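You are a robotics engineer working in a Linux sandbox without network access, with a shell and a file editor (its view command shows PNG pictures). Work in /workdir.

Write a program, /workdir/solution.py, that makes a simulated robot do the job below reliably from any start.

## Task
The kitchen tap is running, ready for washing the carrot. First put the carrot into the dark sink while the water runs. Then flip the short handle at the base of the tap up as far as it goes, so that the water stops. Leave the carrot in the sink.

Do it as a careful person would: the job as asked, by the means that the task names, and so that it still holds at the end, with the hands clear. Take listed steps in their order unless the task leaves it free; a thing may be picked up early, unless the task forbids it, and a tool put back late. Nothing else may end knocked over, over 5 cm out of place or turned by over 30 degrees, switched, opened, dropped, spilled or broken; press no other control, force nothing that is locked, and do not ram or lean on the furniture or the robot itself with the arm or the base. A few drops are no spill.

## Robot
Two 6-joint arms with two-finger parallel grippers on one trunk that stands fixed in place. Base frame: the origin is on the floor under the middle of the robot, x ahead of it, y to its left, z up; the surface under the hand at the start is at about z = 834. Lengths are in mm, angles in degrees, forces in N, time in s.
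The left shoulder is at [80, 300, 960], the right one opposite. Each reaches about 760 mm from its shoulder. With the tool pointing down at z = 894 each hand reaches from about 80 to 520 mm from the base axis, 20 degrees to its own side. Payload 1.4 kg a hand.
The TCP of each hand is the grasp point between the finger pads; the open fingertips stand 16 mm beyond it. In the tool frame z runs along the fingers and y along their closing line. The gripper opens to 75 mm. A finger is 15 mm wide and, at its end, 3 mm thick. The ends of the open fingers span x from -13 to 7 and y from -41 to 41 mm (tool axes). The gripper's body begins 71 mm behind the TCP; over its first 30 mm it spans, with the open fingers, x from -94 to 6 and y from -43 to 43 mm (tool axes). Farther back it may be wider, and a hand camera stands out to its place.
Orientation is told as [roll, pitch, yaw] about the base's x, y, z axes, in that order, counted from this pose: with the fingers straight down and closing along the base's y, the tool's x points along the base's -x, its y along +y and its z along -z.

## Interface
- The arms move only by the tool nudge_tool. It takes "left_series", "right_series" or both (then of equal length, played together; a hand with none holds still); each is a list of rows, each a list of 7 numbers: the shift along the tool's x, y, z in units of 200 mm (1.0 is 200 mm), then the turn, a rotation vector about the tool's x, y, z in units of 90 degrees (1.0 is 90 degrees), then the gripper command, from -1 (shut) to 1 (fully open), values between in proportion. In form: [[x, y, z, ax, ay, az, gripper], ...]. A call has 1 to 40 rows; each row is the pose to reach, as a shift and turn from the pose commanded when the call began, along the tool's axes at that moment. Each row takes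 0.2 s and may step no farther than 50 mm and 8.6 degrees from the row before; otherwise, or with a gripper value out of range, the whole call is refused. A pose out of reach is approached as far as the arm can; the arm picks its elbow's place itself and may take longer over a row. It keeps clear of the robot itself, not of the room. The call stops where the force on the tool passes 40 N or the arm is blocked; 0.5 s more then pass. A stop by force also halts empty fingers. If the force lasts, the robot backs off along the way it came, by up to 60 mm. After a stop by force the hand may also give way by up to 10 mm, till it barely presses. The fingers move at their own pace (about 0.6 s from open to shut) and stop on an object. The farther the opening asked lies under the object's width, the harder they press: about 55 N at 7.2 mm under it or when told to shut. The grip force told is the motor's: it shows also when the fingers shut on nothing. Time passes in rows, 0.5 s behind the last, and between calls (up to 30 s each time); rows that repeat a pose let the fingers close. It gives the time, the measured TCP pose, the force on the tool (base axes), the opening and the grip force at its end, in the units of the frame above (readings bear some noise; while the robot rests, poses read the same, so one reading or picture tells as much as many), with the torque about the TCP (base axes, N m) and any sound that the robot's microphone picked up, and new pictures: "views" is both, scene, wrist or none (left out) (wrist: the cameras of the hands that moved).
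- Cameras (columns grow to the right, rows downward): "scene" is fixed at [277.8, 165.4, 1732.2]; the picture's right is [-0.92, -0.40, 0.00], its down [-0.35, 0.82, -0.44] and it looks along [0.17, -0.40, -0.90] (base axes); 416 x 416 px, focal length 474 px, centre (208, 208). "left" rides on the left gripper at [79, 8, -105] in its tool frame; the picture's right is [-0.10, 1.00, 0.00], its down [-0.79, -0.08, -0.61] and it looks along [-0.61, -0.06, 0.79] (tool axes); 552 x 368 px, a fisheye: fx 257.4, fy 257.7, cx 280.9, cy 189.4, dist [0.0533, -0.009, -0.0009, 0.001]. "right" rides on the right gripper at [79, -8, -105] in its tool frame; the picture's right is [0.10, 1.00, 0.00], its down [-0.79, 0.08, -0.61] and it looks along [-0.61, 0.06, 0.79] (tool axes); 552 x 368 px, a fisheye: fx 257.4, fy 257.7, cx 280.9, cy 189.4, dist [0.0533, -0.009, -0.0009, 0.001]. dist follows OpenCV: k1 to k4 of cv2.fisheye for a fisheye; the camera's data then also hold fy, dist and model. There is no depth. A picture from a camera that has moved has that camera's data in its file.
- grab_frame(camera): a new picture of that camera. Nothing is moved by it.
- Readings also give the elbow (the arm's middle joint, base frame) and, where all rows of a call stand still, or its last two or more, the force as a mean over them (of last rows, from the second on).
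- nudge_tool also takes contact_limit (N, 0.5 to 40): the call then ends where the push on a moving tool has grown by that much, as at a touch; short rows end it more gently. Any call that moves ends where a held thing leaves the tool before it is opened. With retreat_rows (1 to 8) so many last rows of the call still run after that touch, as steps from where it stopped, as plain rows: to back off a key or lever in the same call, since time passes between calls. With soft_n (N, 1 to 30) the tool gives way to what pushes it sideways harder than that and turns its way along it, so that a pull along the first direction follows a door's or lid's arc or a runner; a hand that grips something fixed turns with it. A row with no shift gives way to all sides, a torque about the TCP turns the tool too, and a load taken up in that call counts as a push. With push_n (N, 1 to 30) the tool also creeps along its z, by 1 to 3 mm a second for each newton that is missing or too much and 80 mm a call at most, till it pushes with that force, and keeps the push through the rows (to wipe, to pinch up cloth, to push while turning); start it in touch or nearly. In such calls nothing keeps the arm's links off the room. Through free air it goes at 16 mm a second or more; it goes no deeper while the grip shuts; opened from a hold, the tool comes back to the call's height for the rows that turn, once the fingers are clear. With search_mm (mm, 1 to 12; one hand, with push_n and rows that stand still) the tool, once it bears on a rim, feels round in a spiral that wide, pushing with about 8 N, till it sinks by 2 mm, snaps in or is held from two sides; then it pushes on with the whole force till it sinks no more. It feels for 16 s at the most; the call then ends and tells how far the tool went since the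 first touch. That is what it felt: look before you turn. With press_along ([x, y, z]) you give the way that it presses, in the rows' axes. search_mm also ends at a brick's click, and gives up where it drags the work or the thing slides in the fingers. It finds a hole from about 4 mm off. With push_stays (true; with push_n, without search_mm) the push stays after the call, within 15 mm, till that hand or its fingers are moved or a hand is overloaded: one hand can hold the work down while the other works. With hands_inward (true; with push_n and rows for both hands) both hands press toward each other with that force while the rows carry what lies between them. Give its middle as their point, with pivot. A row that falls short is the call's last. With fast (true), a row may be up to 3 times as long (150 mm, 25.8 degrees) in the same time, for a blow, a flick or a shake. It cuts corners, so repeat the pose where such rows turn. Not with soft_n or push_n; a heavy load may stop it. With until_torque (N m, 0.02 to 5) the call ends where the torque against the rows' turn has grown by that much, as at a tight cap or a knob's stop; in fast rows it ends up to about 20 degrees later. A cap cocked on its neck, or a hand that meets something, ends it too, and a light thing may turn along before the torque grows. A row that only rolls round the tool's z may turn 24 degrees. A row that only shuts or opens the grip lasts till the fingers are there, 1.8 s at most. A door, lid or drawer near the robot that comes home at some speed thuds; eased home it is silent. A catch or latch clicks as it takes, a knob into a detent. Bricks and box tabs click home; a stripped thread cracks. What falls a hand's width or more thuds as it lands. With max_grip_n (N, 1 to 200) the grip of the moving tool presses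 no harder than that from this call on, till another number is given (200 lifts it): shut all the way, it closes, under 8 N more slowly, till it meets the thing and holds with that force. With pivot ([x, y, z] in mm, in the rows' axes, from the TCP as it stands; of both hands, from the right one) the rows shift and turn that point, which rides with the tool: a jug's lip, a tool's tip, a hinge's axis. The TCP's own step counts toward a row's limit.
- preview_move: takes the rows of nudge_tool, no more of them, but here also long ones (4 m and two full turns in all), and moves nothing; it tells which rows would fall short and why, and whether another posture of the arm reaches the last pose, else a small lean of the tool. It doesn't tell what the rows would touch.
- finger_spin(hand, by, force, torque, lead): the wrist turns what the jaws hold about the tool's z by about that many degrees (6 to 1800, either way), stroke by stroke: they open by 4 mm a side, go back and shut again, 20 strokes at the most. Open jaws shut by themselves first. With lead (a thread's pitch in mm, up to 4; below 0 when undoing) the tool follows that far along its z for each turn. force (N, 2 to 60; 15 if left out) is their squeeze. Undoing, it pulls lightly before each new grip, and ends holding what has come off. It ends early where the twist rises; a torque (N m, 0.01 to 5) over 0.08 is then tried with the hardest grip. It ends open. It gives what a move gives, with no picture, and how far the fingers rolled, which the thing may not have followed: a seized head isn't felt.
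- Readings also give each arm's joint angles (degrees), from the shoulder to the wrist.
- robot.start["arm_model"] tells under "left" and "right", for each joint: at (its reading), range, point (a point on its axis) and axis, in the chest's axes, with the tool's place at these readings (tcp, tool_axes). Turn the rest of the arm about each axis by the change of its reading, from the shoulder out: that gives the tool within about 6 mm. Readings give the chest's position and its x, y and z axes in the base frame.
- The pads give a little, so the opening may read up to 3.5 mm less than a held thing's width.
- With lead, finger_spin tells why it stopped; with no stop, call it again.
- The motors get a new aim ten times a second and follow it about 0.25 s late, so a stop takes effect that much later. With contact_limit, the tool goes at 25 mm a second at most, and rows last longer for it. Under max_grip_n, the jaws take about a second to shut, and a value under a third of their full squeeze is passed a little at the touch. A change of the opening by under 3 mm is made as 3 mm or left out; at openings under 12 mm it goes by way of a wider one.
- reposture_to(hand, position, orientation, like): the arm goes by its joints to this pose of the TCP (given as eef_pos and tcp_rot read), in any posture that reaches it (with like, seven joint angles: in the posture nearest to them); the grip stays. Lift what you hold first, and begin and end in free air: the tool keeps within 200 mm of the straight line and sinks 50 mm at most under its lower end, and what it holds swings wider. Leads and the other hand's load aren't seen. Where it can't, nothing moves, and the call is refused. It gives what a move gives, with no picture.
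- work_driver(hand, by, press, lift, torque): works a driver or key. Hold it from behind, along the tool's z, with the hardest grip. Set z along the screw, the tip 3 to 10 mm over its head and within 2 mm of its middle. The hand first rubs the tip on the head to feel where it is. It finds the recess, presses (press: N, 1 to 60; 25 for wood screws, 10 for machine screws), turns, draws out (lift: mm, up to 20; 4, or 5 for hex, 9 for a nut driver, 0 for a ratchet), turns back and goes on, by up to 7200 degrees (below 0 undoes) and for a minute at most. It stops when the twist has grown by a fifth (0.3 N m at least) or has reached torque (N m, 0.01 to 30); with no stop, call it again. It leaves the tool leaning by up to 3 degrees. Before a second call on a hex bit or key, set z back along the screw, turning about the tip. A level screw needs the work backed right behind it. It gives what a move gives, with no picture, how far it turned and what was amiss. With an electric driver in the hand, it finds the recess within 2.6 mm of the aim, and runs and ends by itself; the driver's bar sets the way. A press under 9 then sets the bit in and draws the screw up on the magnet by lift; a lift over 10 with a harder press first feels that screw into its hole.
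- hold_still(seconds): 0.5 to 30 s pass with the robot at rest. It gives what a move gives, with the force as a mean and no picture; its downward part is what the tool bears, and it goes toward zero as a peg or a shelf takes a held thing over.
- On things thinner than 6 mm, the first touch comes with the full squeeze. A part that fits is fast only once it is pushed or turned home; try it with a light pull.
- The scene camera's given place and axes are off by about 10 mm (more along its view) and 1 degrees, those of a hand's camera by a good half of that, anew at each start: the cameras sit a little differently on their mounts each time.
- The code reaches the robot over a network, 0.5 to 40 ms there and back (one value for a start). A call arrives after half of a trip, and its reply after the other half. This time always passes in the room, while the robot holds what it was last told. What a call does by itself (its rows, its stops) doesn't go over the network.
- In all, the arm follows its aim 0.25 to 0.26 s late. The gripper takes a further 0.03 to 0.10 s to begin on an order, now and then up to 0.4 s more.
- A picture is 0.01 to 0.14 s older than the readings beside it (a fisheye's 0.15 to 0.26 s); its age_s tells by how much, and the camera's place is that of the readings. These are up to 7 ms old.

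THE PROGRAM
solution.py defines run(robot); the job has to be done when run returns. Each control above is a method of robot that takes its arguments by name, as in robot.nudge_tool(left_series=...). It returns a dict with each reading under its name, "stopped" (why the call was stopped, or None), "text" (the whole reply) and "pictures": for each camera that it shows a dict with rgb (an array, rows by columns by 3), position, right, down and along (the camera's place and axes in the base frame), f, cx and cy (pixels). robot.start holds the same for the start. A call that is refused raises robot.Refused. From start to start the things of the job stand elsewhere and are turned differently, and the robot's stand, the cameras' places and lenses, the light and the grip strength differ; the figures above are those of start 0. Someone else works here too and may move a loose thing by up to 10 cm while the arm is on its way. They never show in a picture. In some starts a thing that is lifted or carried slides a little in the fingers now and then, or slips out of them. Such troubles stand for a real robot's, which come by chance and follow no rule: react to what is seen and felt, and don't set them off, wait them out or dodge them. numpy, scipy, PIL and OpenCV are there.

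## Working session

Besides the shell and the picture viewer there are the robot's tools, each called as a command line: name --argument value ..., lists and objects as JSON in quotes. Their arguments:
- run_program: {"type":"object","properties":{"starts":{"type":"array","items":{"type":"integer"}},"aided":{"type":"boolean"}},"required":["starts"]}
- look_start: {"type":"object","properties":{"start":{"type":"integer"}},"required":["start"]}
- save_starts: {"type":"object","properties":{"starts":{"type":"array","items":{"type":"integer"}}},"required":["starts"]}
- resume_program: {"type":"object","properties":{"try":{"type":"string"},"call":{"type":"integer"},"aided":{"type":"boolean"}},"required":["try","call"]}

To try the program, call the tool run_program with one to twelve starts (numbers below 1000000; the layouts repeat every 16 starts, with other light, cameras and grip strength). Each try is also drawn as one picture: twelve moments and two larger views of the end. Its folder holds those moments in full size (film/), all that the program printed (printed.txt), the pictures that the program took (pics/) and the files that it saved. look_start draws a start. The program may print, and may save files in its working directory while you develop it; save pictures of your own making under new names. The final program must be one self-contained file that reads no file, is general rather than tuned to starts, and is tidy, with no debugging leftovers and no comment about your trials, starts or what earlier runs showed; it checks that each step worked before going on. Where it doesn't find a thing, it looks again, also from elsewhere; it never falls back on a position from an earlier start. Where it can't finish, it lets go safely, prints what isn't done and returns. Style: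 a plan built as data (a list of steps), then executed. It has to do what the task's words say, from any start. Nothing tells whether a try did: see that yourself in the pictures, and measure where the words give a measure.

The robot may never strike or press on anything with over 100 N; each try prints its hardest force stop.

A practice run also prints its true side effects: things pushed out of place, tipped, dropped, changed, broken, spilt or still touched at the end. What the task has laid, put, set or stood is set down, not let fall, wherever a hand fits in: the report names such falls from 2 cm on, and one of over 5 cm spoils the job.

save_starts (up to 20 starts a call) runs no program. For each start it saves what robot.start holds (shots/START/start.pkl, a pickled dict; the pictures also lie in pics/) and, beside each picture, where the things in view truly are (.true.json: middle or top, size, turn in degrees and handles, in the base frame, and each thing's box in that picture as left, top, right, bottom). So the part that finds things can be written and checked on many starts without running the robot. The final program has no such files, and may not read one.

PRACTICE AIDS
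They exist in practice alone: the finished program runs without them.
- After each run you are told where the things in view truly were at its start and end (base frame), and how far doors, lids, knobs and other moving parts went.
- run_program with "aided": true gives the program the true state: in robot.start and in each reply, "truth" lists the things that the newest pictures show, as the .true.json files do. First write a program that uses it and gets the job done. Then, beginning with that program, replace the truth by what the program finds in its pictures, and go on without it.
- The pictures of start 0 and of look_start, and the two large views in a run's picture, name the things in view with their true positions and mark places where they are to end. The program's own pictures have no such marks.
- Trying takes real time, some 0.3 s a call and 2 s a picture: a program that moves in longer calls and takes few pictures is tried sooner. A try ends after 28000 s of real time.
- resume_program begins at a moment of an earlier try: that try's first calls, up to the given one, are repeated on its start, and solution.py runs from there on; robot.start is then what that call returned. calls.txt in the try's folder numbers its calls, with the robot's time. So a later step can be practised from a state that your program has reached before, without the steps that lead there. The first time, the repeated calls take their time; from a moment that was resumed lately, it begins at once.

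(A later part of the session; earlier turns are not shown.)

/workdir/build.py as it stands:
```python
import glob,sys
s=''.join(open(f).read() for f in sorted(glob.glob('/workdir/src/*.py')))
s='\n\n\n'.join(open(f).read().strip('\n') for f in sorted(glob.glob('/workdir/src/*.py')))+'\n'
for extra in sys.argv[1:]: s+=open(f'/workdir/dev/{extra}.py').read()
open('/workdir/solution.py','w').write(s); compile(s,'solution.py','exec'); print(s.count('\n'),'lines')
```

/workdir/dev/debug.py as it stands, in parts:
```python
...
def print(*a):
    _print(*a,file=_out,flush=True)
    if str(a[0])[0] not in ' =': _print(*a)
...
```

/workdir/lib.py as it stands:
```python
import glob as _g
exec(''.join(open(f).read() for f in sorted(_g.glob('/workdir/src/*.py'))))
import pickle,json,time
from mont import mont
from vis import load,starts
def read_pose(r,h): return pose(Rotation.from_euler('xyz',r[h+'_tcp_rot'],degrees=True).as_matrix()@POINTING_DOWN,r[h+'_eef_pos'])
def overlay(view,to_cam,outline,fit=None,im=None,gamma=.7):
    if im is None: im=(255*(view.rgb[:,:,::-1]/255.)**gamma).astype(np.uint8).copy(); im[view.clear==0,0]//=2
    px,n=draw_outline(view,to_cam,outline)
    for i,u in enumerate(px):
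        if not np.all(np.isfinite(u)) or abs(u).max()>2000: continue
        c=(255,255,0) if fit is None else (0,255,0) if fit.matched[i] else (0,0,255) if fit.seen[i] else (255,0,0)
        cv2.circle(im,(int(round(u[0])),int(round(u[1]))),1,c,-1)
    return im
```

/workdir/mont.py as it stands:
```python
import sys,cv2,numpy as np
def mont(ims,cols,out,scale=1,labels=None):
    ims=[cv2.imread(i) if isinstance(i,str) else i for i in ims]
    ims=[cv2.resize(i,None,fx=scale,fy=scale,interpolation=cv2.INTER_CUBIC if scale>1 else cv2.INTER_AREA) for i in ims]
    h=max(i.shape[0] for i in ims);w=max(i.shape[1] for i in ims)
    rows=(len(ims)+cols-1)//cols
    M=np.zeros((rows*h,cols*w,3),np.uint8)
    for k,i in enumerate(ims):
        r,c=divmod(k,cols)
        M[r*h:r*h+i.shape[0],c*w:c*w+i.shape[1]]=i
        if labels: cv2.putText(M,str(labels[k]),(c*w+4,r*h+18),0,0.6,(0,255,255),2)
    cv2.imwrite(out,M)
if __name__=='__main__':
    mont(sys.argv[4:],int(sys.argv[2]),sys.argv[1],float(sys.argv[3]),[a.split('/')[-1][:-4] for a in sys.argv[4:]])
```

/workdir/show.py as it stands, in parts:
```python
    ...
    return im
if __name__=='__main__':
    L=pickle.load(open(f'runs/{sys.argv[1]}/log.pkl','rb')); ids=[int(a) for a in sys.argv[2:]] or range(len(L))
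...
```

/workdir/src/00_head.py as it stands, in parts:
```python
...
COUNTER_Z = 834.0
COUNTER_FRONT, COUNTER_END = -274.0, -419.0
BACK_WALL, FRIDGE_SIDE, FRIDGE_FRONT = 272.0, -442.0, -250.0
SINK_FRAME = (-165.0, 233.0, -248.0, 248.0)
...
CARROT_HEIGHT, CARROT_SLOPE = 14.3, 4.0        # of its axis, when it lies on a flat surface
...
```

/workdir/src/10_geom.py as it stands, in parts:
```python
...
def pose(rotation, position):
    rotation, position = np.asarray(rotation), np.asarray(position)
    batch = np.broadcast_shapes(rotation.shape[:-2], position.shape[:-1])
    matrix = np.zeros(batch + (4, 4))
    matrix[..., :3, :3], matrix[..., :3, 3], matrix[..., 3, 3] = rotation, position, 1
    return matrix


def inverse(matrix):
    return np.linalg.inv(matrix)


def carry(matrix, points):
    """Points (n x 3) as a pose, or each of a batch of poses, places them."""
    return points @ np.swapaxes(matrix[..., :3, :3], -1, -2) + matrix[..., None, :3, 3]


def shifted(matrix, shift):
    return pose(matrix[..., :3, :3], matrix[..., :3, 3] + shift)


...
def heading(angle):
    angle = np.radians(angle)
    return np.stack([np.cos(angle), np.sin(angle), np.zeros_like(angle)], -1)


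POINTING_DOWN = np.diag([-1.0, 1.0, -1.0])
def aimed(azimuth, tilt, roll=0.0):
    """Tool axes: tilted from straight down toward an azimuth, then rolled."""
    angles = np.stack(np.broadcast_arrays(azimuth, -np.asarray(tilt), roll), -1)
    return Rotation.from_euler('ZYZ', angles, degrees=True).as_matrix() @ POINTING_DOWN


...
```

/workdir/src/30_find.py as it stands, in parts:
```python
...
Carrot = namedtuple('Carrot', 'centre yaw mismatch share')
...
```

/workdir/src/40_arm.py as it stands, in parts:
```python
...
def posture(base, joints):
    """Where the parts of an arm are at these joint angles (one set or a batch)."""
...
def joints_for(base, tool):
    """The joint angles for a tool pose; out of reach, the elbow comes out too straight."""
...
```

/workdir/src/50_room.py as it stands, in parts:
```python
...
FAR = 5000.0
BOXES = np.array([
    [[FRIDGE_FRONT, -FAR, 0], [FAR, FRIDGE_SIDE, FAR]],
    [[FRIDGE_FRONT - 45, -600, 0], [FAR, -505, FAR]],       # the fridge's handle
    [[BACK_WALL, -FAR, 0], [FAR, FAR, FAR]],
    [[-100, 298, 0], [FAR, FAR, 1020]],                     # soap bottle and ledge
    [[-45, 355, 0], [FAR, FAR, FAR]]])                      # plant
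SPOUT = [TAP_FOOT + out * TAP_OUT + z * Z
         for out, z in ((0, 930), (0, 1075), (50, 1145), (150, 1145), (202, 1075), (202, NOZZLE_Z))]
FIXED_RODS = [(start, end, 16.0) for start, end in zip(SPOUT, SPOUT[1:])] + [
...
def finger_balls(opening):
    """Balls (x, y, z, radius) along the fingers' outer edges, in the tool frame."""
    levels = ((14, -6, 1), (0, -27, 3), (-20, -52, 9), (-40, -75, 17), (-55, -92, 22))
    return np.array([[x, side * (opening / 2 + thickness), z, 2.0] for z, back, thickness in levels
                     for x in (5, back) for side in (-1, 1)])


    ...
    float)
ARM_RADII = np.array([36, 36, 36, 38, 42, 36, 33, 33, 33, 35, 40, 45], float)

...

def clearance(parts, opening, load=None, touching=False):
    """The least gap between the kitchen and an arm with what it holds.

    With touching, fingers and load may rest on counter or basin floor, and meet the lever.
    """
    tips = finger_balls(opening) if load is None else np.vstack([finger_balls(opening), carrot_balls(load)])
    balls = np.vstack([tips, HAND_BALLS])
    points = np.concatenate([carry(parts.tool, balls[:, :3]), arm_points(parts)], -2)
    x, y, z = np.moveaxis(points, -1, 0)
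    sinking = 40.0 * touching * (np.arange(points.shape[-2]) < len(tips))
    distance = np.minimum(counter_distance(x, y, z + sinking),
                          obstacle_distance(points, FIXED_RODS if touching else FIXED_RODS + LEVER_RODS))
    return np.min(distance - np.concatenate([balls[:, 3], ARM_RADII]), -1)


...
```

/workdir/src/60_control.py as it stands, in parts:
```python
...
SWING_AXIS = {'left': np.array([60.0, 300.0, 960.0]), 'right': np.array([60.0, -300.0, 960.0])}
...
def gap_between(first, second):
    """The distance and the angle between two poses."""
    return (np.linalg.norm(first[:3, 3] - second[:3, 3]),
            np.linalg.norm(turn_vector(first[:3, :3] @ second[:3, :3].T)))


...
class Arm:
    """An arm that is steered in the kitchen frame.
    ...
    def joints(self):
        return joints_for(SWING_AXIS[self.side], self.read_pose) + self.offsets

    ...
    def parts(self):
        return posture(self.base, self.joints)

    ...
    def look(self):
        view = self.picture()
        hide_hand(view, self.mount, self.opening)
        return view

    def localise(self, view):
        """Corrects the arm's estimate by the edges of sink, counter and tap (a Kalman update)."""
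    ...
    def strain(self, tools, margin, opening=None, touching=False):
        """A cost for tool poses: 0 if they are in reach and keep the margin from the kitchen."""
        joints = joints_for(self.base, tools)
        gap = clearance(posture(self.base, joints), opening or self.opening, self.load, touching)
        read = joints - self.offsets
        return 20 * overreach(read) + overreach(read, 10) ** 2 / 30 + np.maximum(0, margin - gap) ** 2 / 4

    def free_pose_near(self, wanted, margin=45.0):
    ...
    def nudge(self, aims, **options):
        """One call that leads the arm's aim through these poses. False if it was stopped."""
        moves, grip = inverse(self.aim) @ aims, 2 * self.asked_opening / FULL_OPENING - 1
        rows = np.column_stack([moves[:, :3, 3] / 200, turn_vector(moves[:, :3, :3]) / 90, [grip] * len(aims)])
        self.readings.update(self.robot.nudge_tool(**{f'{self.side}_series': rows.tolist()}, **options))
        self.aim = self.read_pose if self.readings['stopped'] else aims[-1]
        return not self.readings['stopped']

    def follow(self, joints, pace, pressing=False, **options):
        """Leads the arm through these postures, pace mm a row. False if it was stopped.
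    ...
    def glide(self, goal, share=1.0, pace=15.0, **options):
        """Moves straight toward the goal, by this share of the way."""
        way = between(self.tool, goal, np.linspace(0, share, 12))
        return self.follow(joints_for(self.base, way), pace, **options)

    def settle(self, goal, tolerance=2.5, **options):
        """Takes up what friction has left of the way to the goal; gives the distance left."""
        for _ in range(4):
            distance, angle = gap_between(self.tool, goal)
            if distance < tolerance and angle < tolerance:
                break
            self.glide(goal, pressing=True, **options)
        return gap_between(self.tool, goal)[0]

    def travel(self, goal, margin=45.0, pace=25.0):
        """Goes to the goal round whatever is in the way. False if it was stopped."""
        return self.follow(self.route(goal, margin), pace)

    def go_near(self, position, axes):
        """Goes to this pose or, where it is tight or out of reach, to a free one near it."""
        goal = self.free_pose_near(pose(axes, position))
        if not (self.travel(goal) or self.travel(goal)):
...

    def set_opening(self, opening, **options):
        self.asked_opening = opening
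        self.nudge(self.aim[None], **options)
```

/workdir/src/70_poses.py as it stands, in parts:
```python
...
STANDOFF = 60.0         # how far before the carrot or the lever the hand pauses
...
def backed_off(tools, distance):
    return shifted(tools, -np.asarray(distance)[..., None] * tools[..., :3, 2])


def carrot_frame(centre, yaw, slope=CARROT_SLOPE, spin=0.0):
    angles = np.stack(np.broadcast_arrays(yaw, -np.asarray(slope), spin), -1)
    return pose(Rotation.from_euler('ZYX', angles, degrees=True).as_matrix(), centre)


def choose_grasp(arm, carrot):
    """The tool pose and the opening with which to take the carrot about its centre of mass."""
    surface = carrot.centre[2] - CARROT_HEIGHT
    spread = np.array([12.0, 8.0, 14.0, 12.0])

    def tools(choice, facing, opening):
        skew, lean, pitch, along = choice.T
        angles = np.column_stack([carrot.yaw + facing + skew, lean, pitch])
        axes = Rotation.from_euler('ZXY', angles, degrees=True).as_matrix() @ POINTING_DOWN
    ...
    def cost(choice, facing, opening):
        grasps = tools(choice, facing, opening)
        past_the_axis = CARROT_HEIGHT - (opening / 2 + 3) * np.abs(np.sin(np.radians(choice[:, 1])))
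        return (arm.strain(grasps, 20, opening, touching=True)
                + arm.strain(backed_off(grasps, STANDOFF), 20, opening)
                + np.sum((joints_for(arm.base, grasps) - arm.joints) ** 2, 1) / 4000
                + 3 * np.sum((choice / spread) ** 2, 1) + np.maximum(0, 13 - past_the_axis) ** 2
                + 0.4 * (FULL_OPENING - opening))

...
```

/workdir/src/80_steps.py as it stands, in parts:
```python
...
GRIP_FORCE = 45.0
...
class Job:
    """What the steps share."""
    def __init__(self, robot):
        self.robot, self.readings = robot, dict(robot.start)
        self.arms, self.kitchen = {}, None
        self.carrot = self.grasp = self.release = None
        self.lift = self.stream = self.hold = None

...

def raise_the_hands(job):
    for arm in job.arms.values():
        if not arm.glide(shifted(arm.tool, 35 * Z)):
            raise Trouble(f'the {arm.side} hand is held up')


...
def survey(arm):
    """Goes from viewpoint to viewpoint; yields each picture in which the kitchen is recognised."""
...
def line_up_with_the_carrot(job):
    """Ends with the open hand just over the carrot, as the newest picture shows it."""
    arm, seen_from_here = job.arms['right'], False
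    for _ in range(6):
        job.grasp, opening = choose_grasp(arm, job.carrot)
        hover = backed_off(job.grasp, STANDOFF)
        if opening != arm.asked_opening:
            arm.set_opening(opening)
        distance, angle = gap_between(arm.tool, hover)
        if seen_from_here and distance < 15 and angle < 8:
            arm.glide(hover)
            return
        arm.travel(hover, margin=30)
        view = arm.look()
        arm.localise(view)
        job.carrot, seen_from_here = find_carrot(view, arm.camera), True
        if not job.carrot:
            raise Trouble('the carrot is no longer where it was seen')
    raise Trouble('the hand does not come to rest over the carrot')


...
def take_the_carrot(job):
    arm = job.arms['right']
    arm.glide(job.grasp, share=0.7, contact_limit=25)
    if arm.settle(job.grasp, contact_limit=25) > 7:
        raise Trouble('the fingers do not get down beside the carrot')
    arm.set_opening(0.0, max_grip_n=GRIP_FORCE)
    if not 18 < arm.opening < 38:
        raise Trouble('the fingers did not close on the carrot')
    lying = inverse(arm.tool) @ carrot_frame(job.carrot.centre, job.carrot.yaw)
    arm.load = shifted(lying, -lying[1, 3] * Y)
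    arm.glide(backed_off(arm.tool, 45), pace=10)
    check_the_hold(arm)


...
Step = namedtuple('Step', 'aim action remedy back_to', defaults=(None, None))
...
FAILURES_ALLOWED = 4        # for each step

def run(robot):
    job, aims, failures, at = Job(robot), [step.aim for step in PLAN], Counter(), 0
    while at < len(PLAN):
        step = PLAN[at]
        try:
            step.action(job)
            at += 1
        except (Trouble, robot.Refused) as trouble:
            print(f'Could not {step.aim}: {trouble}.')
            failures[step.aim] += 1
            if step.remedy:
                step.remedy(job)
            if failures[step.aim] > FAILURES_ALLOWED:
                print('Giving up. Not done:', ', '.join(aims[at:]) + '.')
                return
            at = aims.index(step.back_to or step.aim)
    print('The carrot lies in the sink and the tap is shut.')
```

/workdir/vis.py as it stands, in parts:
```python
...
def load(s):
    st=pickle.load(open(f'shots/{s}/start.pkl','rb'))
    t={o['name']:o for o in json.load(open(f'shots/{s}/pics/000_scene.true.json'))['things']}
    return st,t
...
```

```bash
cd /workdir && cat t3.py; cat > tmp/y.py <<'E'
import json,glob
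for n in range(16):
    tr=json.load(open(f'shots/{n}/pics/000_scene.true.json'))
    s=[t for t in tr['things'] if t['name']=='sink'][0]; c=[t for t in tr['things'] if t['name']=='carrot'][0]
    print(n,s['top'],s['yaw'],'carrot kitchen',c['centre'][0]-s['top'][0],c['centre'][1]-s['top'][1],c['yaw'])
E
python tmp/y.py
```

```text
from lib import *
np.set_printoptions(suppress=True,linewidth=200,precision=1)
print(aimed(-44,85,85).round(2), TAP_OUT, LEVER_AXIS)
class Fake:
    def __init__(s,st): s.pics=dict(st['pictures']); s.read={}
    def grab_frame(s,camera): return {'pictures':{camera:s.pics[camera]}}
for s in range(16):
    st,t=load(s); K=pose(np.eye(3),[*t['sink']['top'][:2],0]); a=Arm(Fake(st),dict(st),'right',K)
    c=np.array(t['carrot']['centre'])-K[:3,3]+27*heading(t['carrot']['yaw']); c[2]=COUNTER_Z+CARROT_HEIGHT
    car=Carrot(c,t['carrot']['yaw'],0,1); t0=time.time()
    g,o=choose_grasp(a,car); t1=time.time(); q=joints_for(a.base,g)
    rel=inverse(g)@carrot_frame(c,car.yaw); 
    a.load=rel; r=choose_release(a); t2=time.time(); qr=joints_for(a.base,r); C=r@rel
    print(s,K[:2,3],'start clr %.0f'%clearance(a.parts,75,touching=True),c[:2],car.yaw,'| open',o,'q',q.round(),'clr %.0f'%clearance(posture(a.base,q),o,None,True),'z',g[:3,2].round(2)*10,'rel',rel[:3,3],'\n     release',C[:3,3],'yaw %.0f'%np.degrees(np.arctan2(C[1,0],C[0,0])),'q',qr.round(),'clr %.0f'%clearance(posture(a.base,qr),50,rel,True),'tilt %.0f'%np.degrees(np.arccos(-r[2,2])),'t %.1f %.1f'%(t1-t0,t2-t1),end=' ')
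    h=shifted(g,STANDOFF*Z); P=posture(SWING_AXIS['right'],joints_for(a.base,h)).tool
    a.readings['right_eef_pos']=P[:3,3]; a.readings['right_tcp_rot']=Rotation.from_matrix(P[:3,:3]@POINTING_DOWN).as_euler('xyz',degrees=True); a.opening=28
    try:
        w=a.route(shifted(r,STANDOFF*Z),30); gaps=clearance(posture(a.base,joints_for(a.base,w)),28,rel); print('route clr %.0f top %.0f over %.1f t %.1f'%(gaps.min(),w[:,2,3].max(),overreach(joints_for(a.base,w)).max(),time.time()-t2))
    except Trouble as e: print(e)
    if s in (0,1,7,8):
        l=Arm(Fake(st),dict(st),'left',K); h=choose_lever_hold(l)
        for T in (backed_off(h,60),h,lifted(h,40)):
            q=joints_for(l.base,T); print('      lever',T[:3,3],T[:3,2]*10,q,clearance(posture(l.base,q),75,None,True).round())
0 [524.0, -32.0, 661.0] -90.0 carrot kitchen -68.0 -280.0 162.0
1 [574.0, 118.0, 661.0] -90.0 carrot kitchen -160.0 -322.0 -122.0
2 [574.0, 118.0, 661.0] -90.0 carrot kitchen -172.0 -355.0 -36.0
3 [574.0, 118.0, 661.0] -90.0 carrot kitchen -194.0 -367.0 -42.0
4 [574.0, 118.0, 661.0] -90.0 carrot kitchen -85.0 -326.0 73.0
5 [524.0, 68.0, 661.0] -90.0 carrot kitchen -151.0 -302.0 -33.0
6 [524.0, 68.0, 661.0] -90.0 carrot kitchen -8.0 -284.0 -8.0
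7 [524.0, 18.0, 661.0] -90.0 carrot kitchen -81.0 -393.0 -13.0
8 [524.0, 68.0, 661.0] -90.0 carrot kitchen 11.0 -341.0 27.0
9 [574.0, 118.0, 661.0] -90.0 carrot kitchen -43.0 -375.0 159.0
10 [524.0, 18.0, 661.0] -90.0 carrot kitchen -63.0 -350.0 156.0
11 [574.0, 118.0, 661.0] -90.0 carrot kitchen -127.0 -342.0 151.0
12 [574.0, 118.0, 661.0] -90.0 carrot kitchen -65.0 -341.0 -25.0
13 [524.0, 68.0, 661.0] -90.0 carrot kitchen 17.0 -315.0 -86.0
14 [524.0, 68.0, 661.0] -90.0 carrot kitchen -69.0 -309.0 43.0
15 [574.0, 118.0, 661.0] -90.0 carrot kitchen -164.0 -337.0 -20.0
```

```bash
cd /workdir && python - <<'E'
import re
p='src/50_room.py'; s=open(p).read()
old=s[s.index("ARM_RADII = "):s.index("def clearance")]
new='''ARM_RADII = np.array([36, 36, 36, 38, 43, 39, 33, 33, 33, 36, 33, 33, 33, 33], float)


def arm_points(parts):
    """The middles of balls that fill wrist, forearm and elbow."""
    forearm, across = parts.crank - parts.pitch_joint, parts.axes[..., 1, :]
    return np.stack([parts.wrist + ahead * parts.forward for ahead in (0, 35, 70)]
                    + [(parts.wrist + parts.pitch_joint) / 2 + 25 * parts.forward]
                    + [parts.pitch_joint + share * forearm for share in np.arange(6) / 6]
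                    + [joint + side * across for joint in (parts.crank, parts.elbow) for side in (-25, 25)], -2)


'''
s=s.replace(old,new); open(p,'w').write(s)
p='src/00_head.py'; s=open(p).read()
s=s.replace("272.0, -442.0, -250.0","272.0, -442.0, -290.0"); open(p,'w').write(s)
p='src/50_room.py'; s=open(p).read()
s=s.replace("[[FRIDGE_FRONT - 45, -600, 0], [FAR, -505, FAR]],       # the fridge's handle\n    ","[[FRIDGE_FRONT - 15, -600, 0], [FAR, -505, FAR]],       # the fridge's handle\n    "); open(p,'w').write(s)
E
cat > t4.py <<'E'
from lib import *
np.set_printoptions(suppress=True,linewidth=200,precision=1)
class Fake:
    def __init__(s,st): s.pics=dict(st['pictures']); s.read={}
    def grab_frame(s,camera): return {'pictures':{camera:s.pics[camera]}}
def setup(s,side='right'):
    st,t=load(s); K=pose(np.eye(3),[*t['sink']['top'][:2],0]); a=Arm(Fake(st),dict(st),side,K)
    c=np.array(t['carrot']['centre'])-K[:3,3]+27*heading(t['carrot']['yaw']); c[2]=COUNTER_Z+CARROT_HEIGHT
    return a,Carrot(c,t['carrot']['yaw'],0,1),K
def put(a,T):
    P=posture(SWING_AXIS[a.side],joints_for(a.base,T)).tool
    a.readings[a.side+'_eef_pos']=P[:3,3]; a.readings[a.side+'_tcp_rot']=Rotation.from_matrix(P[:3,:3]@POINTING_DOWN).as_euler('xyz',degrees=True)
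if __name__=='__main__':
  a,_,_=setup(9)
  for q in ([9,45.5,55.4,72,4,15],[8.8,48.5,62.9,61,5,14],[9.5,45.5,55.7,72,5,15],[8.7,51.5,55.8,64,5,25]): print(q,clearance(posture(a.base,np.array(q,float)),58,None,True))
  for s in range(16):
    a,car,K=setup(s); c=car.centre
    g,o=choose_grasp(a,car)[:2]; q=joints_for(a.base,g)
    rel=inverse(g)@carrot_frame(c,car.yaw)
    print(s,K[:2,3],'start clr %.0f'%clearance(a.parts,75,touching=True),c[:2],car.yaw,'| open',o,'q',q.round(),'clr %.0f'%clearance(posture(a.base,q),o,None,True),'hover %.0f'%clearance(posture(a.base,joints_for(a.base,backed_off(g,60))),o),'z',g[:3,2].round(2)*10,'rel',rel[:3,3])
E
python t4.py
```

```text
[9, 45.5, 55.4, 72, 4, 15] 0.8146482872827931
[8.8, 48.5, 62.9, 61, 5, 14] -0.01367519744564305
[9.5, 45.5, 55.7, 72, 5, 15] 2.766326557098303
[8.7, 51.5, 55.8, 64, 5, 25] 0.56464849346969
0 [524. -32.] start clr 75 [ -93.7 -271.7] 162.0 | open 58.0 q [-2. 36. 88. 56.  0. 15.] clr 40 hover 60 z [  0.  -0. -10.] rel [0.  0.  1.7]
1 [574. 118.] start clr 31 [-174.3 -344.9] -122.0 | open 58.0 q [ 20.  37.  88.  62.   8. -33.] clr 20 hover 30 z [-0.7 -1.7 -9.8] rel [ 4.  -0.3  4.7]
2 [574. 118.] start clr 31 [-150.2 -370.9] -36.0 | open 58.0 q [  24.   20.  118.   38.   21. -109.] clr 20 hover 38 z [ 2.1 -3.  -9.3] rel [ 5.2 -1.2  6.7]
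3 [574. 118.] start clr 32 [-173.9 -385.1] -42.0 | open 58.0 q [  27.   16.  128.   32.   27. -107.] clr 19 hover 42 z [ 2.7 -3.7 -8.9] rel [ 6.9 -0.8  8.6]
4 [574. 118.] start clr 31 [ -77.1 -300.2] 73.0 | open 58.0 q [ 19.  48.  66.  63.  -1. -53.] clr 22 hover 20 z [  0.5   0.3 -10. ] rel [-0.5  0.   2.9]
5 [524.  68.] start clr 14 [-128.4 -316.7] -33.0 | open 58.0 q [  4.  27. 101.  51.   0.  37.] clr 30 hover 31 z [  0.1  -0.  -10. ] rel [-0.1 -0.   1.8]
6 [524.  68.] start clr 13 [  18.7 -287.8] -8.0 | open 58.0 q [ 9. 56. 51. 64.  2. 16.] clr 40 hover 52 z [ 1.7 -0.1 -9.9] rel [-1.3 -0.   3. ]
7 [524.  18.] start clr 62 [ -54.7 -399.1] -13.0 | open 43.0 q [-6. 33. 91. 47. 10. -6.] clr 14 hover 26 z [ 1.5 -1.9 -9.7] rel [-16.   -3.2   9.6]
8 [524.  68.] start clr 13 [  35.1 -328.7] 27.0 | open 58.0 q [  5.  57.  48.  64.  -3. -21.] clr 34 hover 29 z [ 1.8  0.7 -9.8] rel [-1.3  0.   3.2]
9 [574. 118.] start clr 31 [ -68.2 -365.3] 159.0 | open 58.0 q [11. 29. 99. 27. 16. 24.] clr 19 hover 30 z [ 4.4 -2.  -8.7] rel [-6.8 -0.4  8.5]
10 [524.  18.] start clr 65 [ -87.7 -339. ] 156.0 | open 58.0 q [-5. 37. 86. 57.  1. 17.] clr 20 hover 21 z [  0.1  -0.1 -10. ] rel [-0.2 -0.   2. ]
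11 [574. 118.] start clr 32 [-150.6 -328.9] 151.0 | open 58.0 q [11. 29. 97. 48.  4. 40.] clr 20 hover 29 z [ 1.1 -0.5 -9.9] rel [-1.3 -0.   2.7]
12 [574. 118.] start clr 32 [ -40.5 -352.4] -25.0 | open 58.0 q [14. 36. 89. 33. 23. 37.] clr 18 hover 39 z [ 4.3 -3.  -8.5] rel [-7.1  0.6  9. ]
13 [524.  68.] start clr 14 [  18.9 -341.9] -86.0 | open 58.0 q [ 1. 49. 62. 65.  7. 91.] clr 19 hover 24 z [ 0.5 -1.2 -9.9] rel [-5.7  0.4  4.5]
14 [524.  68.] start clr 15 [ -49.3 -290.6] 43.0 | open 58.0 q [ 13.  45.  72.  62.  -1. -30.] clr 40 hover 46 z [  0.3   0.2 -10. ] rel [-0.3  0.   2.1]
15 [574. 118.] start clr 31 [-138.6 -346.2] -20.0 | open 58.0 q [10. 28. 99. 44.  5. 28.] clr 20 hover 24 z [ 1.8 -0.6 -9.8] rel [-2.1 -0.1  3. ]
```

```bash
cd /workdir && cat > dev/probe.py <<'E'

def probe(job):
    arm=job.arms['right']; B=SWING_AXIS['right']
    for v in survey(arm): break
    sink=[t for t in job.robot.start['truth'] if t['name']=='sink'][0]['top']
    tb=np.array([60-sink[0],-300-sink[1],960.])
    _print('base est',arm.base,'true',tb,'offsets',arm.offsets)
    def go(q,**k): return arm.follow(np.linspace(arm.joints,q,10),20,**k)
    for sh,el in ((25,85),(35,72),(45,58),(55,42),(62,34)):
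        q=np.array([22.,sh,el,55,-25,0])
        go(np.array([22.,*arm.joints[1:]])); go(q)
        qq=q.copy()
        while clearance(posture(arm.base,qq),75)>14 and qq[0]>-25: qq[0]-=.5
        go(qq)
        for k in range(22):
            qq[0]-=1
            ok=go(qq.copy())
            lead=joints_for(B,arm.aim)-joints_for(B,arm.read_pose)
            if not ok or lead[0]<-1.5: break
        r=joints_for(B,arm.read_pose); p=posture(tb,r)
        _print('sh',sh,'k',k,'read q',r,'lead',lead[:3],'elbow',p.elbow,'crank',p.crank,'pitch',p.pitch_joint,'clr',round(clearance(p,75)),arm.readings['stopped'])
    go(np.array([22.,*arm.joints[1:]]))
    # fingers against the fridge's side
    arm.set_opening(0.0)
    for x,z in ((-200,930),(-100,930)):
        T=pose(aimed(-90,40,-90),[x,-390,z]); T=arm.free_pose_near(T,25); arm.travel(T,25); arm.localise(arm.look())
        for k in range(25):
            ok=arm.glide(shifted(T,-(k*4+4)*Y),pace=5)
            lead=inverse(arm.read_pose)@arm.aim
            if not ok or np.linalg.norm(lead[:3,3])>13: break
        _print('tips',carry(arm.tool,finger_balls(0)[:4,:3]).round(),'min y',carry(arm.tool,finger_balls(0)[:,:3])[:,1].min(),'k',k,'clr',clearance(arm.parts,0),arm.readings['stopped'])
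        arm.glide(T)
PLAN=PLAN[:4]+[Step('probe',probe)]
E
python build.py debug probe
```

```text
1379 lines
```

run_program --starts '[9,13]' --aided true

```text
start 9: the program ran to its end; ended at 120 s after 78 calls; force stops 0; side effects: none; picture: runs/011_start9/film.png
truly, at the start (base frame, mm): carrot middle [531.0, -257.0, 850.0], turned 159.0 degrees; sink top [574.0, 118.0, 661.0], turned -90.0 degrees; kitchen tap lever middle [722.0, 68.0, 883.0], turned to 35.0 degrees (shut 0.0, open 35.0); laundry soap bottle middle [515.0, 458.0, 916.0], turned -80.0 degrees; air freshener pot middle [535.0, 570.0, 990.0], turned -90.0 degrees; sink plug middle [650.0, -50.0, 676.0], turned -90.0 degrees; middle fridge door middle [359.0, -604.0, 834.0], turned to 0.0 degrees (shut 0.0, open 92.0); pothos plant middle [640.0, 588.0, 1116.0], turned -90.0 degrees; kitchen tap spout middle [698.0, 43.0, 1072.0], turned to 0.0 degrees (shut 0.0, open -45.0); left sink cabinet door middle [329.0, 331.0, 448.0], turned to 0.0 degrees (shut 0.0, open 90.0)
truly, at the end (base frame, mm): carrot middle [531.0, -257.0, 850.0], turned 159.0 degrees; sink top [574.0, 118.0, 661.0], turned -90.0 degrees; kitchen tap lever middle [722.0, 68.0, 883.0], turned to 35.0 degrees (shut 0.0, open 35.0); laundry soap bottle middle [515.0, 458.0, 916.0], turned -80.0 degrees; kitchen tap spout middle [702.0, 39.0, 1072.0], turned to 3.1 degrees (shut 0.0, open -45.0); sink plug middle [650.0, -50.0, 676.0], turned -90.0 degrees; air freshener pot middle [535.0, 570.0, 990.0], turned -90.0 degrees; middle fridge door middle [359.0, -604.0, 834.0], turned to 0.0 degrees (shut 0.0, open 92.0); salt pack middle [908.0, -90.0, 1075.0], turned -110.0 degrees
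truly, parts that move: kitchen tap lever turns from 0 (shut) to 35 (open) degrees: 35 at the start, 35 to 35 on the way, 35 at the end; middle fridge door turns from 0 (shut) to 92 (open) degrees: 0 at the start, 0 to 0 on the way, 0 at the end; kitchen tap spout turns from 0 (shut) to -45 (open) degrees: 0 at the start, 0 to 5.8 on the way, 3.1 at the end; left sink cabinet door turns from 0 (shut) to 90 (open) degrees: 0 at the start, 0 to 0 on the way, 0 at the end
base est [-524.8 -414.1 961.2] true [-514.0 -418.0 960.0] offsets [-0.1 -0.1 -0.1 -2.5 0.1 -3.0]
sh 25 k 0 read q [5.1 25.3 85.3 57.2 -25.0 3.0] lead [-1.8 -0.4 -0.2] elbow [-381.6 -406.2 1198.6] crank [-360.5 -404.3 1254.8] pitch [-132.1 -384.0 1168.4] clr 11 None
sh 35 k 1 read q [4.7 35.2 72.3 57.2 -25.0 3.1] lead [-1.9 -0.1 -0.2] elbow [-342.5 -403.9 1175.8] crank [-324.6 -402.5 1233.0] pitch [-91.7 -383.4 1159.4] clr 3 None
sh 45 k 2 read q [9.0 45.5 57.8 57.9 -24.9 3.1] lead [-1.6 -0.5 0.5] elbow [-308.3 -385.6 1145.1] crank [-294.7 -383.4 1203.5] pitch [-59.1 -346.3 1147.3] clr 1 None
sh 55 k 14 read q [8.5 55.8 41.5 57.9 -24.9 2.9] lead [-1.7 -1.0 0.9] elbow [-278.2 -382.8 1108.3] crank [-270.6 -381.7 1167.8] pitch [-30.3 -345.8 1136.6] clr 1 None
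sh 62 k 13 read q [9.6 62.6 32.8 58.3 -25.0 3.1] lead [-1.8 -0.3 0.9] elbow [-263.2 -375.4 1081.5] crank [-257.7 -374.5 1141.3] pitch [-17.2 -333.7 1118.3] clr 9 None
tips [[-108.0 -240.0 885.0]
 [-110.0 -239.0 885.0]
 [-104.0 -230.0 886.0]
 [-106.0 -229.0 887.0]] min y -259.9614024153698 k 0 clr 26.596483914330477 None
tips [[-93.0 -347.0 903.0]
 [-95.0 -347.0 903.0]
 [-90.0 -337.0 902.0]
 [-92.0 -336.0 903.0]] min y -353.1149018538545 k 0 clr -17.838444686899493 None
The carrot lies in the sink and the tap is shut.

start 13: the program ran to its end; ended at 104 s after 83 calls; force stops 0; side effects: tap spout was changed; picture: runs/011_start13/film.png
truly, at the start (base frame, mm): carrot middle [541.0, -247.0, 851.0], turned -86.0 degrees; sink top [524.0, 68.0, 661.0], turned -90.0 degrees; kitchen tap lever middle [672.0, 18.0, 883.0], turned to 35.0 degrees (shut 0.0, open 35.0); laundry soap bottle middle [465.0, 408.0, 916.0], turned -80.0 degrees; air freshener pot middle [485.0, 520.0, 990.0], turned -90.0 degrees; middle fridge door middle [309.0, -654.0, 834.0], turned to 0.0 degrees (shut 0.0, open 92.0); pothos plant middle [590.0, 538.0, 1116.0], turned -90.0 degrees; sink plug middle [600.0, -100.0, 676.0], turned -90.0 degrees; kitchen tap spout middle [648.0, -7.0, 1072.0], turned to 0.0 degrees (shut 0.0, open -45.0)
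truly, at the end (base frame, mm): carrot middle [541.0, -247.0, 851.0], turned -86.0 degrees; sink top [524.0, 68.0, 661.0], turned -90.0 degrees; kitchen tap lever middle [672.0, 18.0, 883.0], turned to 35.0 degrees (shut 0.0, open 35.0); laundry soap bottle middle [465.0, 408.0, 916.0], turned -80.0 degrees; air freshener pot middle [485.0, 520.0, 990.0], turned -90.0 degrees; sink plug middle [600.0, -100.0, 676.0], turned -90.0 degrees; middle fridge door middle [309.0, -654.0, 834.0], turned to 0.0 degrees (shut 0.0, open 92.0); kitchen tap spout middle [664.0, -20.0, 1072.0], turned to 12.0 degrees (shut 0.0, open -45.0)
truly, parts that move: kitchen tap lever turns from 0 (shut) to 35 (open) degrees: 35 at the start, 35 to 35 on the way, 35 at the end; middle fridge door turns from 0 (shut) to 92 (open) degrees: 0 at the start, 0 to 0 on the way, 0 at the end; kitchen tap spout turns from 0 (shut) to -45 (open) degrees: 0 at the start, 0 to 12 on the way, 12 at the end
base est [-470.5 -360.1 961.4] true [-464.0 -368.0 960.0] offsets [0.4 -0.2 -0.2 -1.8 3.1 -2.5]
sh 25 k 1 read q [-4.6 25.5 85.0 56.7 -27.9 2.7] lead [-2.1 -0.5 0.4] elbow [-330.7 -378.7 1198.3] crank [-309.8 -380.4 1254.5] pitch [-81.0 -398.9 1168.7] clr 0 None
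sh 35 k 21 read q [-0.4 35.7 71.9 56.9 -27.8 2.5] lead [-0.2 -0.8 0.5] elbow [-290.0 -369.3 1174.4] crank [-271.9 -369.5 1231.6] pitch [-38.3 -371.3 1157.5] clr 15 None
sh 45 k 3 read q [18.9 45.1 58.5 57.0 -29.3 2.1] lead [-1.5 0.2 -0.4] elbow [-268.1 -301.1 1146.3] crank [-254.8 -296.5 1204.6] pitch [-29.4 -219.6 1147.2] clr -6 None
sh 55 k 0 read q [22.2 54.6 41.6 59.5 -28.0 2.5] lead [-1.9 1.1 0.4] elbow [-246.2 -279.1 1112.9] crank [-240.2 -276.7 1172.5] pitch [-14.7 -184.7 1145.9] clr -37 None
sh 62 k 0 read q [22.1 62.6 33.8 56.8 -27.9 2.6] lead [-1.8 -0.8 0.9] elbow [-228.3 -272.1 1081.4] crank [-222.1 -269.6 1141.0] pitch [3.4 -177.9 1113.7] clr -40 None
tips [[-219.0 -416.0 903.0]
 [-220.0 -417.0 904.0]
 [-229.0 -412.0 901.0]
 [-230.0 -413.0 902.0]] min y -416.82181407683856 k 10 clr 23.178185923161436 None
tips [[-128.0 -393.0 895.0]
 [-129.0 -394.0 897.0]
 [-138.0 -388.0 892.0]
 [-139.0 -389.0 894.0]] min y -394.2721562719953 k 4 clr 45.7278437280047 None
The carrot lies in the sink and the tap is shut.
```

```bash
cd /workdir && python - <<'E'
p='src/50_room.py'; s=open(p).read()
old=s[s.index("ARM_RADII = "):s.index("def clearance")]
new='''ARM_RADII = np.array([36, 36, 36, 38, 43, 39, 33, 33, 33] + 6 * [30], float)


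def arm_points(parts):
    """The middles of balls that fill the wrist, the forearm and its wide end at the elbow."""
    forearm, across = parts.crank - parts.pitch_joint, parts.axes[..., 1, :]
    wide = (parts.crank - 0.15 * forearm, parts.crank, parts.elbow)
    return np.stack([parts.wrist + ahead * parts.forward for ahead in (0, 35, 70)]
                    + [(parts.wrist + parts.pitch_joint) / 2 + 25 * parts.forward]
                    + [parts.pitch_joint + share * forearm for share in np.arange(5) / 6]
                    + [point + side * across for point in wide for side in (-21, 21)], -2)


'''
s=s.replace(old,new)
old=s[s.index("BOXES = "):s.index("SPOUT = ")]
new='''BOXES = np.array([
    [[FRIDGE_FRONT, -FAR, 0], [FAR, FRIDGE_SIDE, FAR]],
    [[FRIDGE_FRONT, -FAR, 0], [-190, -428, FAR]],           # the fridge's door
    [[FRIDGE_FRONT - 45, -600, 0], [FAR, -505, FAR]],       # its handle
    [[BACK_WALL, -FAR, 0], [FAR, FAR, FAR]],
    [[-100, 298, 0], [FAR, FAR, 1020]],                     # soap bottle and ledge
    [[-45, 355, 0], [FAR, FAR, FAR]]])                      # plant
'''
s=s.replace(old,new); open(p,'w').write(s)
p='src/00_head.py'; s=open(p).read()
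s=s.replace("272.0, -442.0, -290.0","272.0, -442.0, -258.0"); open(p,'w').write(s)
p='t4.py'; s=open(p).read()
s=s.replace("[8.7,51.5,55.8,64,5,25])","[8.7,51.5,55.8,64,5,25],[5.1,25.3,85.3,57,-25,3],[4.7,35.2,72.3,57,-25,3],[8.5,55.8,41.5,58,-25,3],[9.6,62.6,32.8,58,-25,3])")
s=s.replace("  for s in range(16):","  a,_,_=setup(13); print(clearance(posture(a.base,np.array([-4.6,25.5,85,56.7,-27.9,2.7])),75))\n  for s in range(16):")
open(p,'w').write(s)
E
python t4.py
```

```text
[9, 45.5, 55.4, 72, 4, 15] -0.7360398515242643
[8.8, 48.5, 62.9, 61, 5, 14] 0.44327967528818846
[9.5, 45.5, 55.7, 72, 5, 15] 1.540594859401395
[8.7, 51.5, 55.8, 64, 5, 25] -1.4962324816161114
[5.1, 25.3, 85.3, 57, -25, 3] 0.8770319590220197
[4.7, 35.2, 72.3, 57, -25, 3] -1.031682461577816
[8.5, 55.8, 41.5, 58, -25, 3] -2.6619276981067053
[9.6, 62.6, 32.8, 58, -25, 3] 1.7615627078792357
0.19141810561842476
0 [524. -32.] start clr 75 [ -93.7 -271.7] 162.0 | open 58.0 q [-2. 36. 88. 56.  0. 15.] clr 40 hover 60 z [  0.  -0. -10.] rel [0.  0.  1.7]
1 [574. 118.] start clr 26 [-174.3 -344.9] -122.0 | open 58.0 q [ 22.  41.  83.  67.  10. -30.] clr 19 hover 33 z [-1.  -2.3 -9.7] rel [ 8.4 -0.8  6.8]
2 [574. 118.] start clr 26 [-150.2 -370.9] -36.0 | open 58.0 q [  24.   20.  118.   38.   21. -109.] clr 19 hover 38 z [ 2.1 -3.  -9.3] rel [ 5.5 -1.3  6.8]
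3 [574. 118.] start clr 26 [-173.9 -385.1] -42.0 | open 58.0 q [  26.   16.  126.   34.   26. -108.] clr 19 hover 30 z [ 2.5 -3.7 -9. ] rel [ 6.5 -0.8  8.8]
4 [574. 118.] start clr 26 [ -77.1 -300.2] 73.0 | open 58.0 q [ 19.  48.  66.  63.  -1. -53.] clr 22 hover 20 z [  0.5   0.3 -10. ] rel [-0.5  0.   2.9]
5 [524.  68.] start clr 0 [-128.4 -316.7] -33.0 | open 58.0 q [  4.  27. 101.  52.  -0.  37.] clr 24 hover 27 z [  0.1   0.  -10. ] rel [-0.2 -0.   1.9]
6 [524.  68.] start clr -1 [  18.7 -287.8] -8.0 | open 58.0 q [ 9. 56. 51. 64.  2. 16.] clr 40 hover 45 z [ 1.7 -0.1 -9.9] rel [-1.3 -0.   3. ]
7 [524.  18.] start clr 60 [ -54.7 -399.1] -13.0 | open 43.0 q [-6. 34. 89. 48. 11. -6.] clr 14 hover 26 z [ 1.3 -2.  -9.7] rel [-15.2  -3.1   9.3]
8 [524.  68.] start clr -1 [  35.1 -328.7] 27.0 | open 58.0 q [  5.  57.  48.  64.  -3. -21.] clr 32 hover 30 z [ 1.8  0.6 -9.8] rel [-1.6  0.   3.5]
9 [574. 118.] start clr 26 [ -68.2 -365.3] 159.0 | open 58.0 q [10. 30. 98. 29. 14. 22.] clr 19 hover 29 z [ 4.3 -1.7 -8.9] rel [-6.3 -0.7  7.8]
10 [524.  18.] start clr 60 [ -87.7 -339. ] 156.0 | open 58.0 q [-5. 37. 86. 57.  1. 17.] clr 20 hover 21 z [  0.1  -0.1 -10. ] rel [-0.2 -0.   2. ]
11 [574. 118.] start clr 26 [-150.6 -328.9] 151.0 | open 58.0 q [11. 30. 96. 49.  3. 40.] clr 20 hover 28 z [ 0.9 -0.4 -9.9] rel [-1.3 -0.   2.6]
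12 [574. 118.] start clr 28 [ -40.5 -352.4] -25.0 | open 58.0 q [13. 35. 90. 32. 22. 35.] clr 19 hover 43 z [ 4.4 -2.8 -8.5] rel [-6.6  0.3  8.4]
13 [524.  68.] start clr 0 [  18.9 -341.9] -86.0 | open 58.0 q [ 3. 49. 62. 65. 12. 88.] clr 19 hover 25 z [ 0.7 -2.1 -9.7] rel [-3.  -0.1  4.8]
14 [524.  68.] start clr 1 [ -49.3 -290.6] 43.0 | open 58.0 q [ 13.  45.  72.  62.  -1. -30.] clr 40 hover 46 z [  0.3   0.2 -10. ] rel [-0.3  0.   2.1]
15 [574. 118.] start clr 26 [-138.6 -346.2] -20.0 | open 58.0 q [10. 29. 97. 45.  5. 28.] clr 20 hover 23 z [ 1.6 -0.5 -9.9] rel [-2.1 -0.   2.9]
```

```bash
cd /workdir && cat summ.py; for r in runs/00[789]_* runs/010_*; do echo $r; grep -h "find_held" $r/trace.txt | cut -c24-120 | tr '\n' ' '; echo; done
```

```text
import sys,glob,re,os
for d in sorted(glob.glob(f'/workdir/runs/{sys.argv[1]}_start*'),key=lambda d:int(d.split('start')[1])):
    T=open(d+'/trace.txt').read(); step=None; clr={}
    held=re.findall(r'find_held_carrot -> (None|\[p\[[^\]]*\] x\[[^\]]*\])',T)
    for l in T.split('\n'):
        if l.startswith('=='): step=l[3:]
        m=re.search(r'clr (-?\d+)',l)
        if m and step not in('raise the hands',): clr[step]=min(clr.get(step,999),int(m[1]))
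    print(d.split('/')[-1],'cal',re.findall(r'calibrate (?:True|False) (\S+)',T),'locF',T.count(') False'),'lift',re.findall(r'lever_lift -> (\S+)',T),'str',re.findall(r'stream_brightness -> (\S+)',T),'open',re.findall(r'choose_grasp.* (\d+)\.00',T))
    print('    held',' '.join(held).replace('[p',''),'| tight',{k:v for k,v in clr.items() if v<15})
    cs=re.findall(r'find_carrot -> (None|Carrot\(\[[^\]]*\] yaw -?\d+)',T); print('    ',' '.join(cs).replace('Carrot(',''))
    for l in T.split('\n'):
        if 'stopped' in l and not l.startswith('==') or l.startswith(('Could','Giv')): print('    !',re.sub(r' q \[.*?\] lead \[.*?\]','',l.strip())[:230])
runs/007_start0

runs/008_start1

runs/008_start3

runs/008_start6

runs/008_start7

runs/009_start2
 [p[6.0 1.3 6.8] x[9.7 -0.8 2.3] z[2.4 1.3 -9.6]]  [p[6.3 2.0 8.4] x[9.9 -0.8 1.1] z[1.2 1.3 -9.8]]  [p[5.6 1.7 9.4] x[9.8 -0.7 1.8] z[1.9 1.3 -9.7]]  [p[5.8 2.1 10.4] x[9.9 -0.7 0.9] z[1.0 1.3 -9.9]]  [p[5.3 1.5 10.2] x[9.9 -0.6 1.5] z[1.6 1.3 -9.8]]  [p[5.9 1.7 11.7] x[10.0 -0.8 0.1] z[0.2 1.3 -9.9]]  [p[4.6 1.3 12.4] x[10.0 -0.5 0.4] z[0.5 1.3 -9.9]]  [p[5.5 1.2 9.1] x[9.9 0.1 -1.5] z[-1.5 1.8 -9.7]] 
runs/009_start4
 [p[4.3 -0.6 3.1] x[-10.0 0.1 -0.4] z[0.4 -0.2 -10.0]]  [p[4.7 -0.5 4.2] x[-10.0 0.1 -0.3] z[0.3 -0.2 -10.0]] 
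runs/009_start5
 [p[0.1 0.3 3.0] x[-10.0 0.2 -0.3] z[0.3 -0.0 -10.0]]  [p[5.9 0.1 8.6] x[-9.9 0.2 1.1] z[-1.1 -0.0 -9.9]]  [p[0.7 0.3 6.3] x[-10.0 0.1 -0.8] z[0.8 -0.0 -10.0]]  [p[3.0 -0.0 5.6] x[-10.0 0.0 -1.0] z[1.0 -0.0 -10.0]] 
runs/009_start8
 [p[3.0 -0.4 4.6] x[-9.9 -0.1 1.0] z[-1.0 -0.3 -9.9]]  [p[5.2 -0.4 4.2] x[-10.0 -0.1 0.6] z[-0.6 -0.3 -10.0]] 
runs/010_start10
 [p[2.5 -0.3 2.0] x[10.0 0.3 -0.8] z[-0.8 -0.2 -10.0]]  [p[2.6 -0.3 1.3] x[10.0 0.2 -1.0] z[-1.0 -0.2 -10.0]] 
runs/010_start11
 [p[2.9 0.3 2.0] x[10.0 -0.1 -0.7] z[-0.7 0.0 -10.0]]  [p[2.8 0.6 3.7] x[9.9 -0.2 -1.7] z[-1.7 0.1 -9.9]] 
runs/010_start12
 [p[4.6 -0.0 5.1] x[-9.9 -0.9 -0.5] z[0.6 -0.3 -10.0]]  [p[4.8 0.6 5.2] x[-10.0 -0.6 0.1] z[-0.1 -0.3 -10.0]] 
runs/010_start13
 [p[-3.9 0.0 7.1] x[-10.0 0.5 -0.0] z[0.0 0.5 -10.0]]  [p[2.0 -0.2 7.1] x[-10.0 0.5 -0.1] z[0.1 0.5 -10.0]] 
runs/010_start14
 [p[0.9 0.3 3.0] x[-10.0 -0.1 -0.3] z[0.3 -0.0 -10.0]]  [p[6.6 -0.0 3.7] x[-10.0 -0.1 -0.2] z[0.2 -0.0 -10.0]] 
runs/010_start15
 [p[0.4 0.1 2.4] x[-10.0 -0.4 -0.6] z[0.6 -0.3 -10.0]]  [p[0.8 0.7 2.1] x[-10.0 -0.3 -0.5] z[0.5 -0.3 -10.0]] 
runs/010_start2
 [p[9.2 1.0 5.9] x[9.5 -0.7 3.0] z[3.1 1.1 -9.4]]  [p[7.8 1.7 6.7] x[9.9 -0.8 1.5] z[1.6 1.0 -9.8]] 
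runs/010_start9
grep: runs/007_start0/trace.txt: No such file or directory
grep: runs/008_start1/trace.txt: No such file or directory
grep: runs/008_start3/trace.txt: No such file or directory
grep: runs/008_start6/trace.txt: No such file or directory
grep: runs/008_start7/trace.txt: No such file or directory
```

```bash
cd /workdir && cat runs/008_start7/trace.txt | cut -c1-200
```

```text
cat: runs/008_start7/trace.txt: No such file or directory
```

```bash
cd /workdir && python - <<'E'
p='src/60_control.py'; s=open(p).read()
old=s[s.index("    def settle(self"):s.index("    def travel(self")]
new='''    def settle(self, goal, tolerance=2.5, **options):
        """Takes up what friction has left of the way to the goal; gives the distance left.

        It does not push on against something that holds the arm up.
        """
        distance, angle = gap_between(self.tool, goal)
        for _ in range(4):
            if max(distance, angle) < tolerance:
                break
            free, before = self.glide(goal, pressing=True, **options), distance
            distance, angle = gap_between(self.tool, goal)
            if not free or distance > max(8.0, 0.7 * before):
                break
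        return distance

'''
s=s.replace(old,new)
s=s.replace('''    def set_opening(self, opening, **options):
        self.asked_opening = opening
        self.nudge(self.aim[None], **options)
''','''    def set_opening(self, opening, **options):
        self.asked_opening = opening
        self.nudge(self.aim[None], **options)
''')
open(p,'w').write(s)

p='src/70_poses.py'; s=open(p).read()
s=s.replace("def choose_grasp(arm, carrot):","def choose_grasp(arm, carrot, margin):")
s=s.replace("arm.strain(grasps, 20, opening, touching=True)","arm.strain(grasps, margin, opening, touching=True)").replace("arm.strain(backed_off(grasps, STANDOFF), 20, opening)","arm.strain(backed_off(grasps, STANDOFF), margin, opening)")
open(p,'w').write(s)

p='src/80_steps.py'; s=open(p).read()
s=s.replace('''def raise_the_hands(job):
    for arm in job.arms.values():
        if not arm.glide(shifted(arm.tool, 35 * Z)):
''','''def raise_the_hands(job):
    """Up from the counter, and a little toward the sink, away from what stands beside it."""
    for arm in job.arms.values():
        if not arm.glide(shifted(arm.tool, 35 * Z - 25 * np.sign(arm.base[1]) * Y)):
''')
s=s.replace("job.grasp, opening = choose_grasp(arm, job.carrot)","job.grasp, opening = choose_grasp(arm, job.carrot, margin)")
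s=s.replace('''    arm, seen_from_here = job.arms['right'], False
''','''    arm, seen_from_here = job.arms['right'], False
    margin = 20.0 + 4 * job.failures['take the carrot']
''')
s=s.replace("self.arms, self.kitchen = {}, None","self.arms, self.kitchen, self.failures = {}, None, Counter()")
s=s.replace('''    arm.set_opening(0.0, max_grip_n=GRIP_FORCE)
''','''    arm.glide(shifted(arm.tool, -4 * Z), pressing=True)     # the fingertips stay down as they close
    arm.set_opening(0.0, max_grip_n=GRIP_FORCE)
''')
old=s[s.index("def run(robot):"):]
new='''def run(robot):
    job, aims, at = Job(robot), [step.aim for step in PLAN], 0
    while at < len(PLAN):
        step = PLAN[at]
        try:
            step.action(job)
            at += 1
        except (Trouble, robot.Refused) as trouble:
            print(f'Could not {step.aim}: {trouble}.')
            job.failures[step.aim] += 1
            if step.remedy:
                step.remedy(job)
            if job.failures[step.aim] > FAILURES_ALLOWED:
                print('Giving up. Not done:', ', '.join(aims[at:]) + '.')
                return
            at = aims.index(step.back_to or step.aim)
    print('The carrot lies in the sink and the tap is shut.')
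'''
s=s.replace(old,new)
open(p,'w').write(s)
E
sed -i 's/choose_grasp(a,car)/choose_grasp(a,car,20)/' t4.py; python build.py debug
```

```text
1357 lines
```

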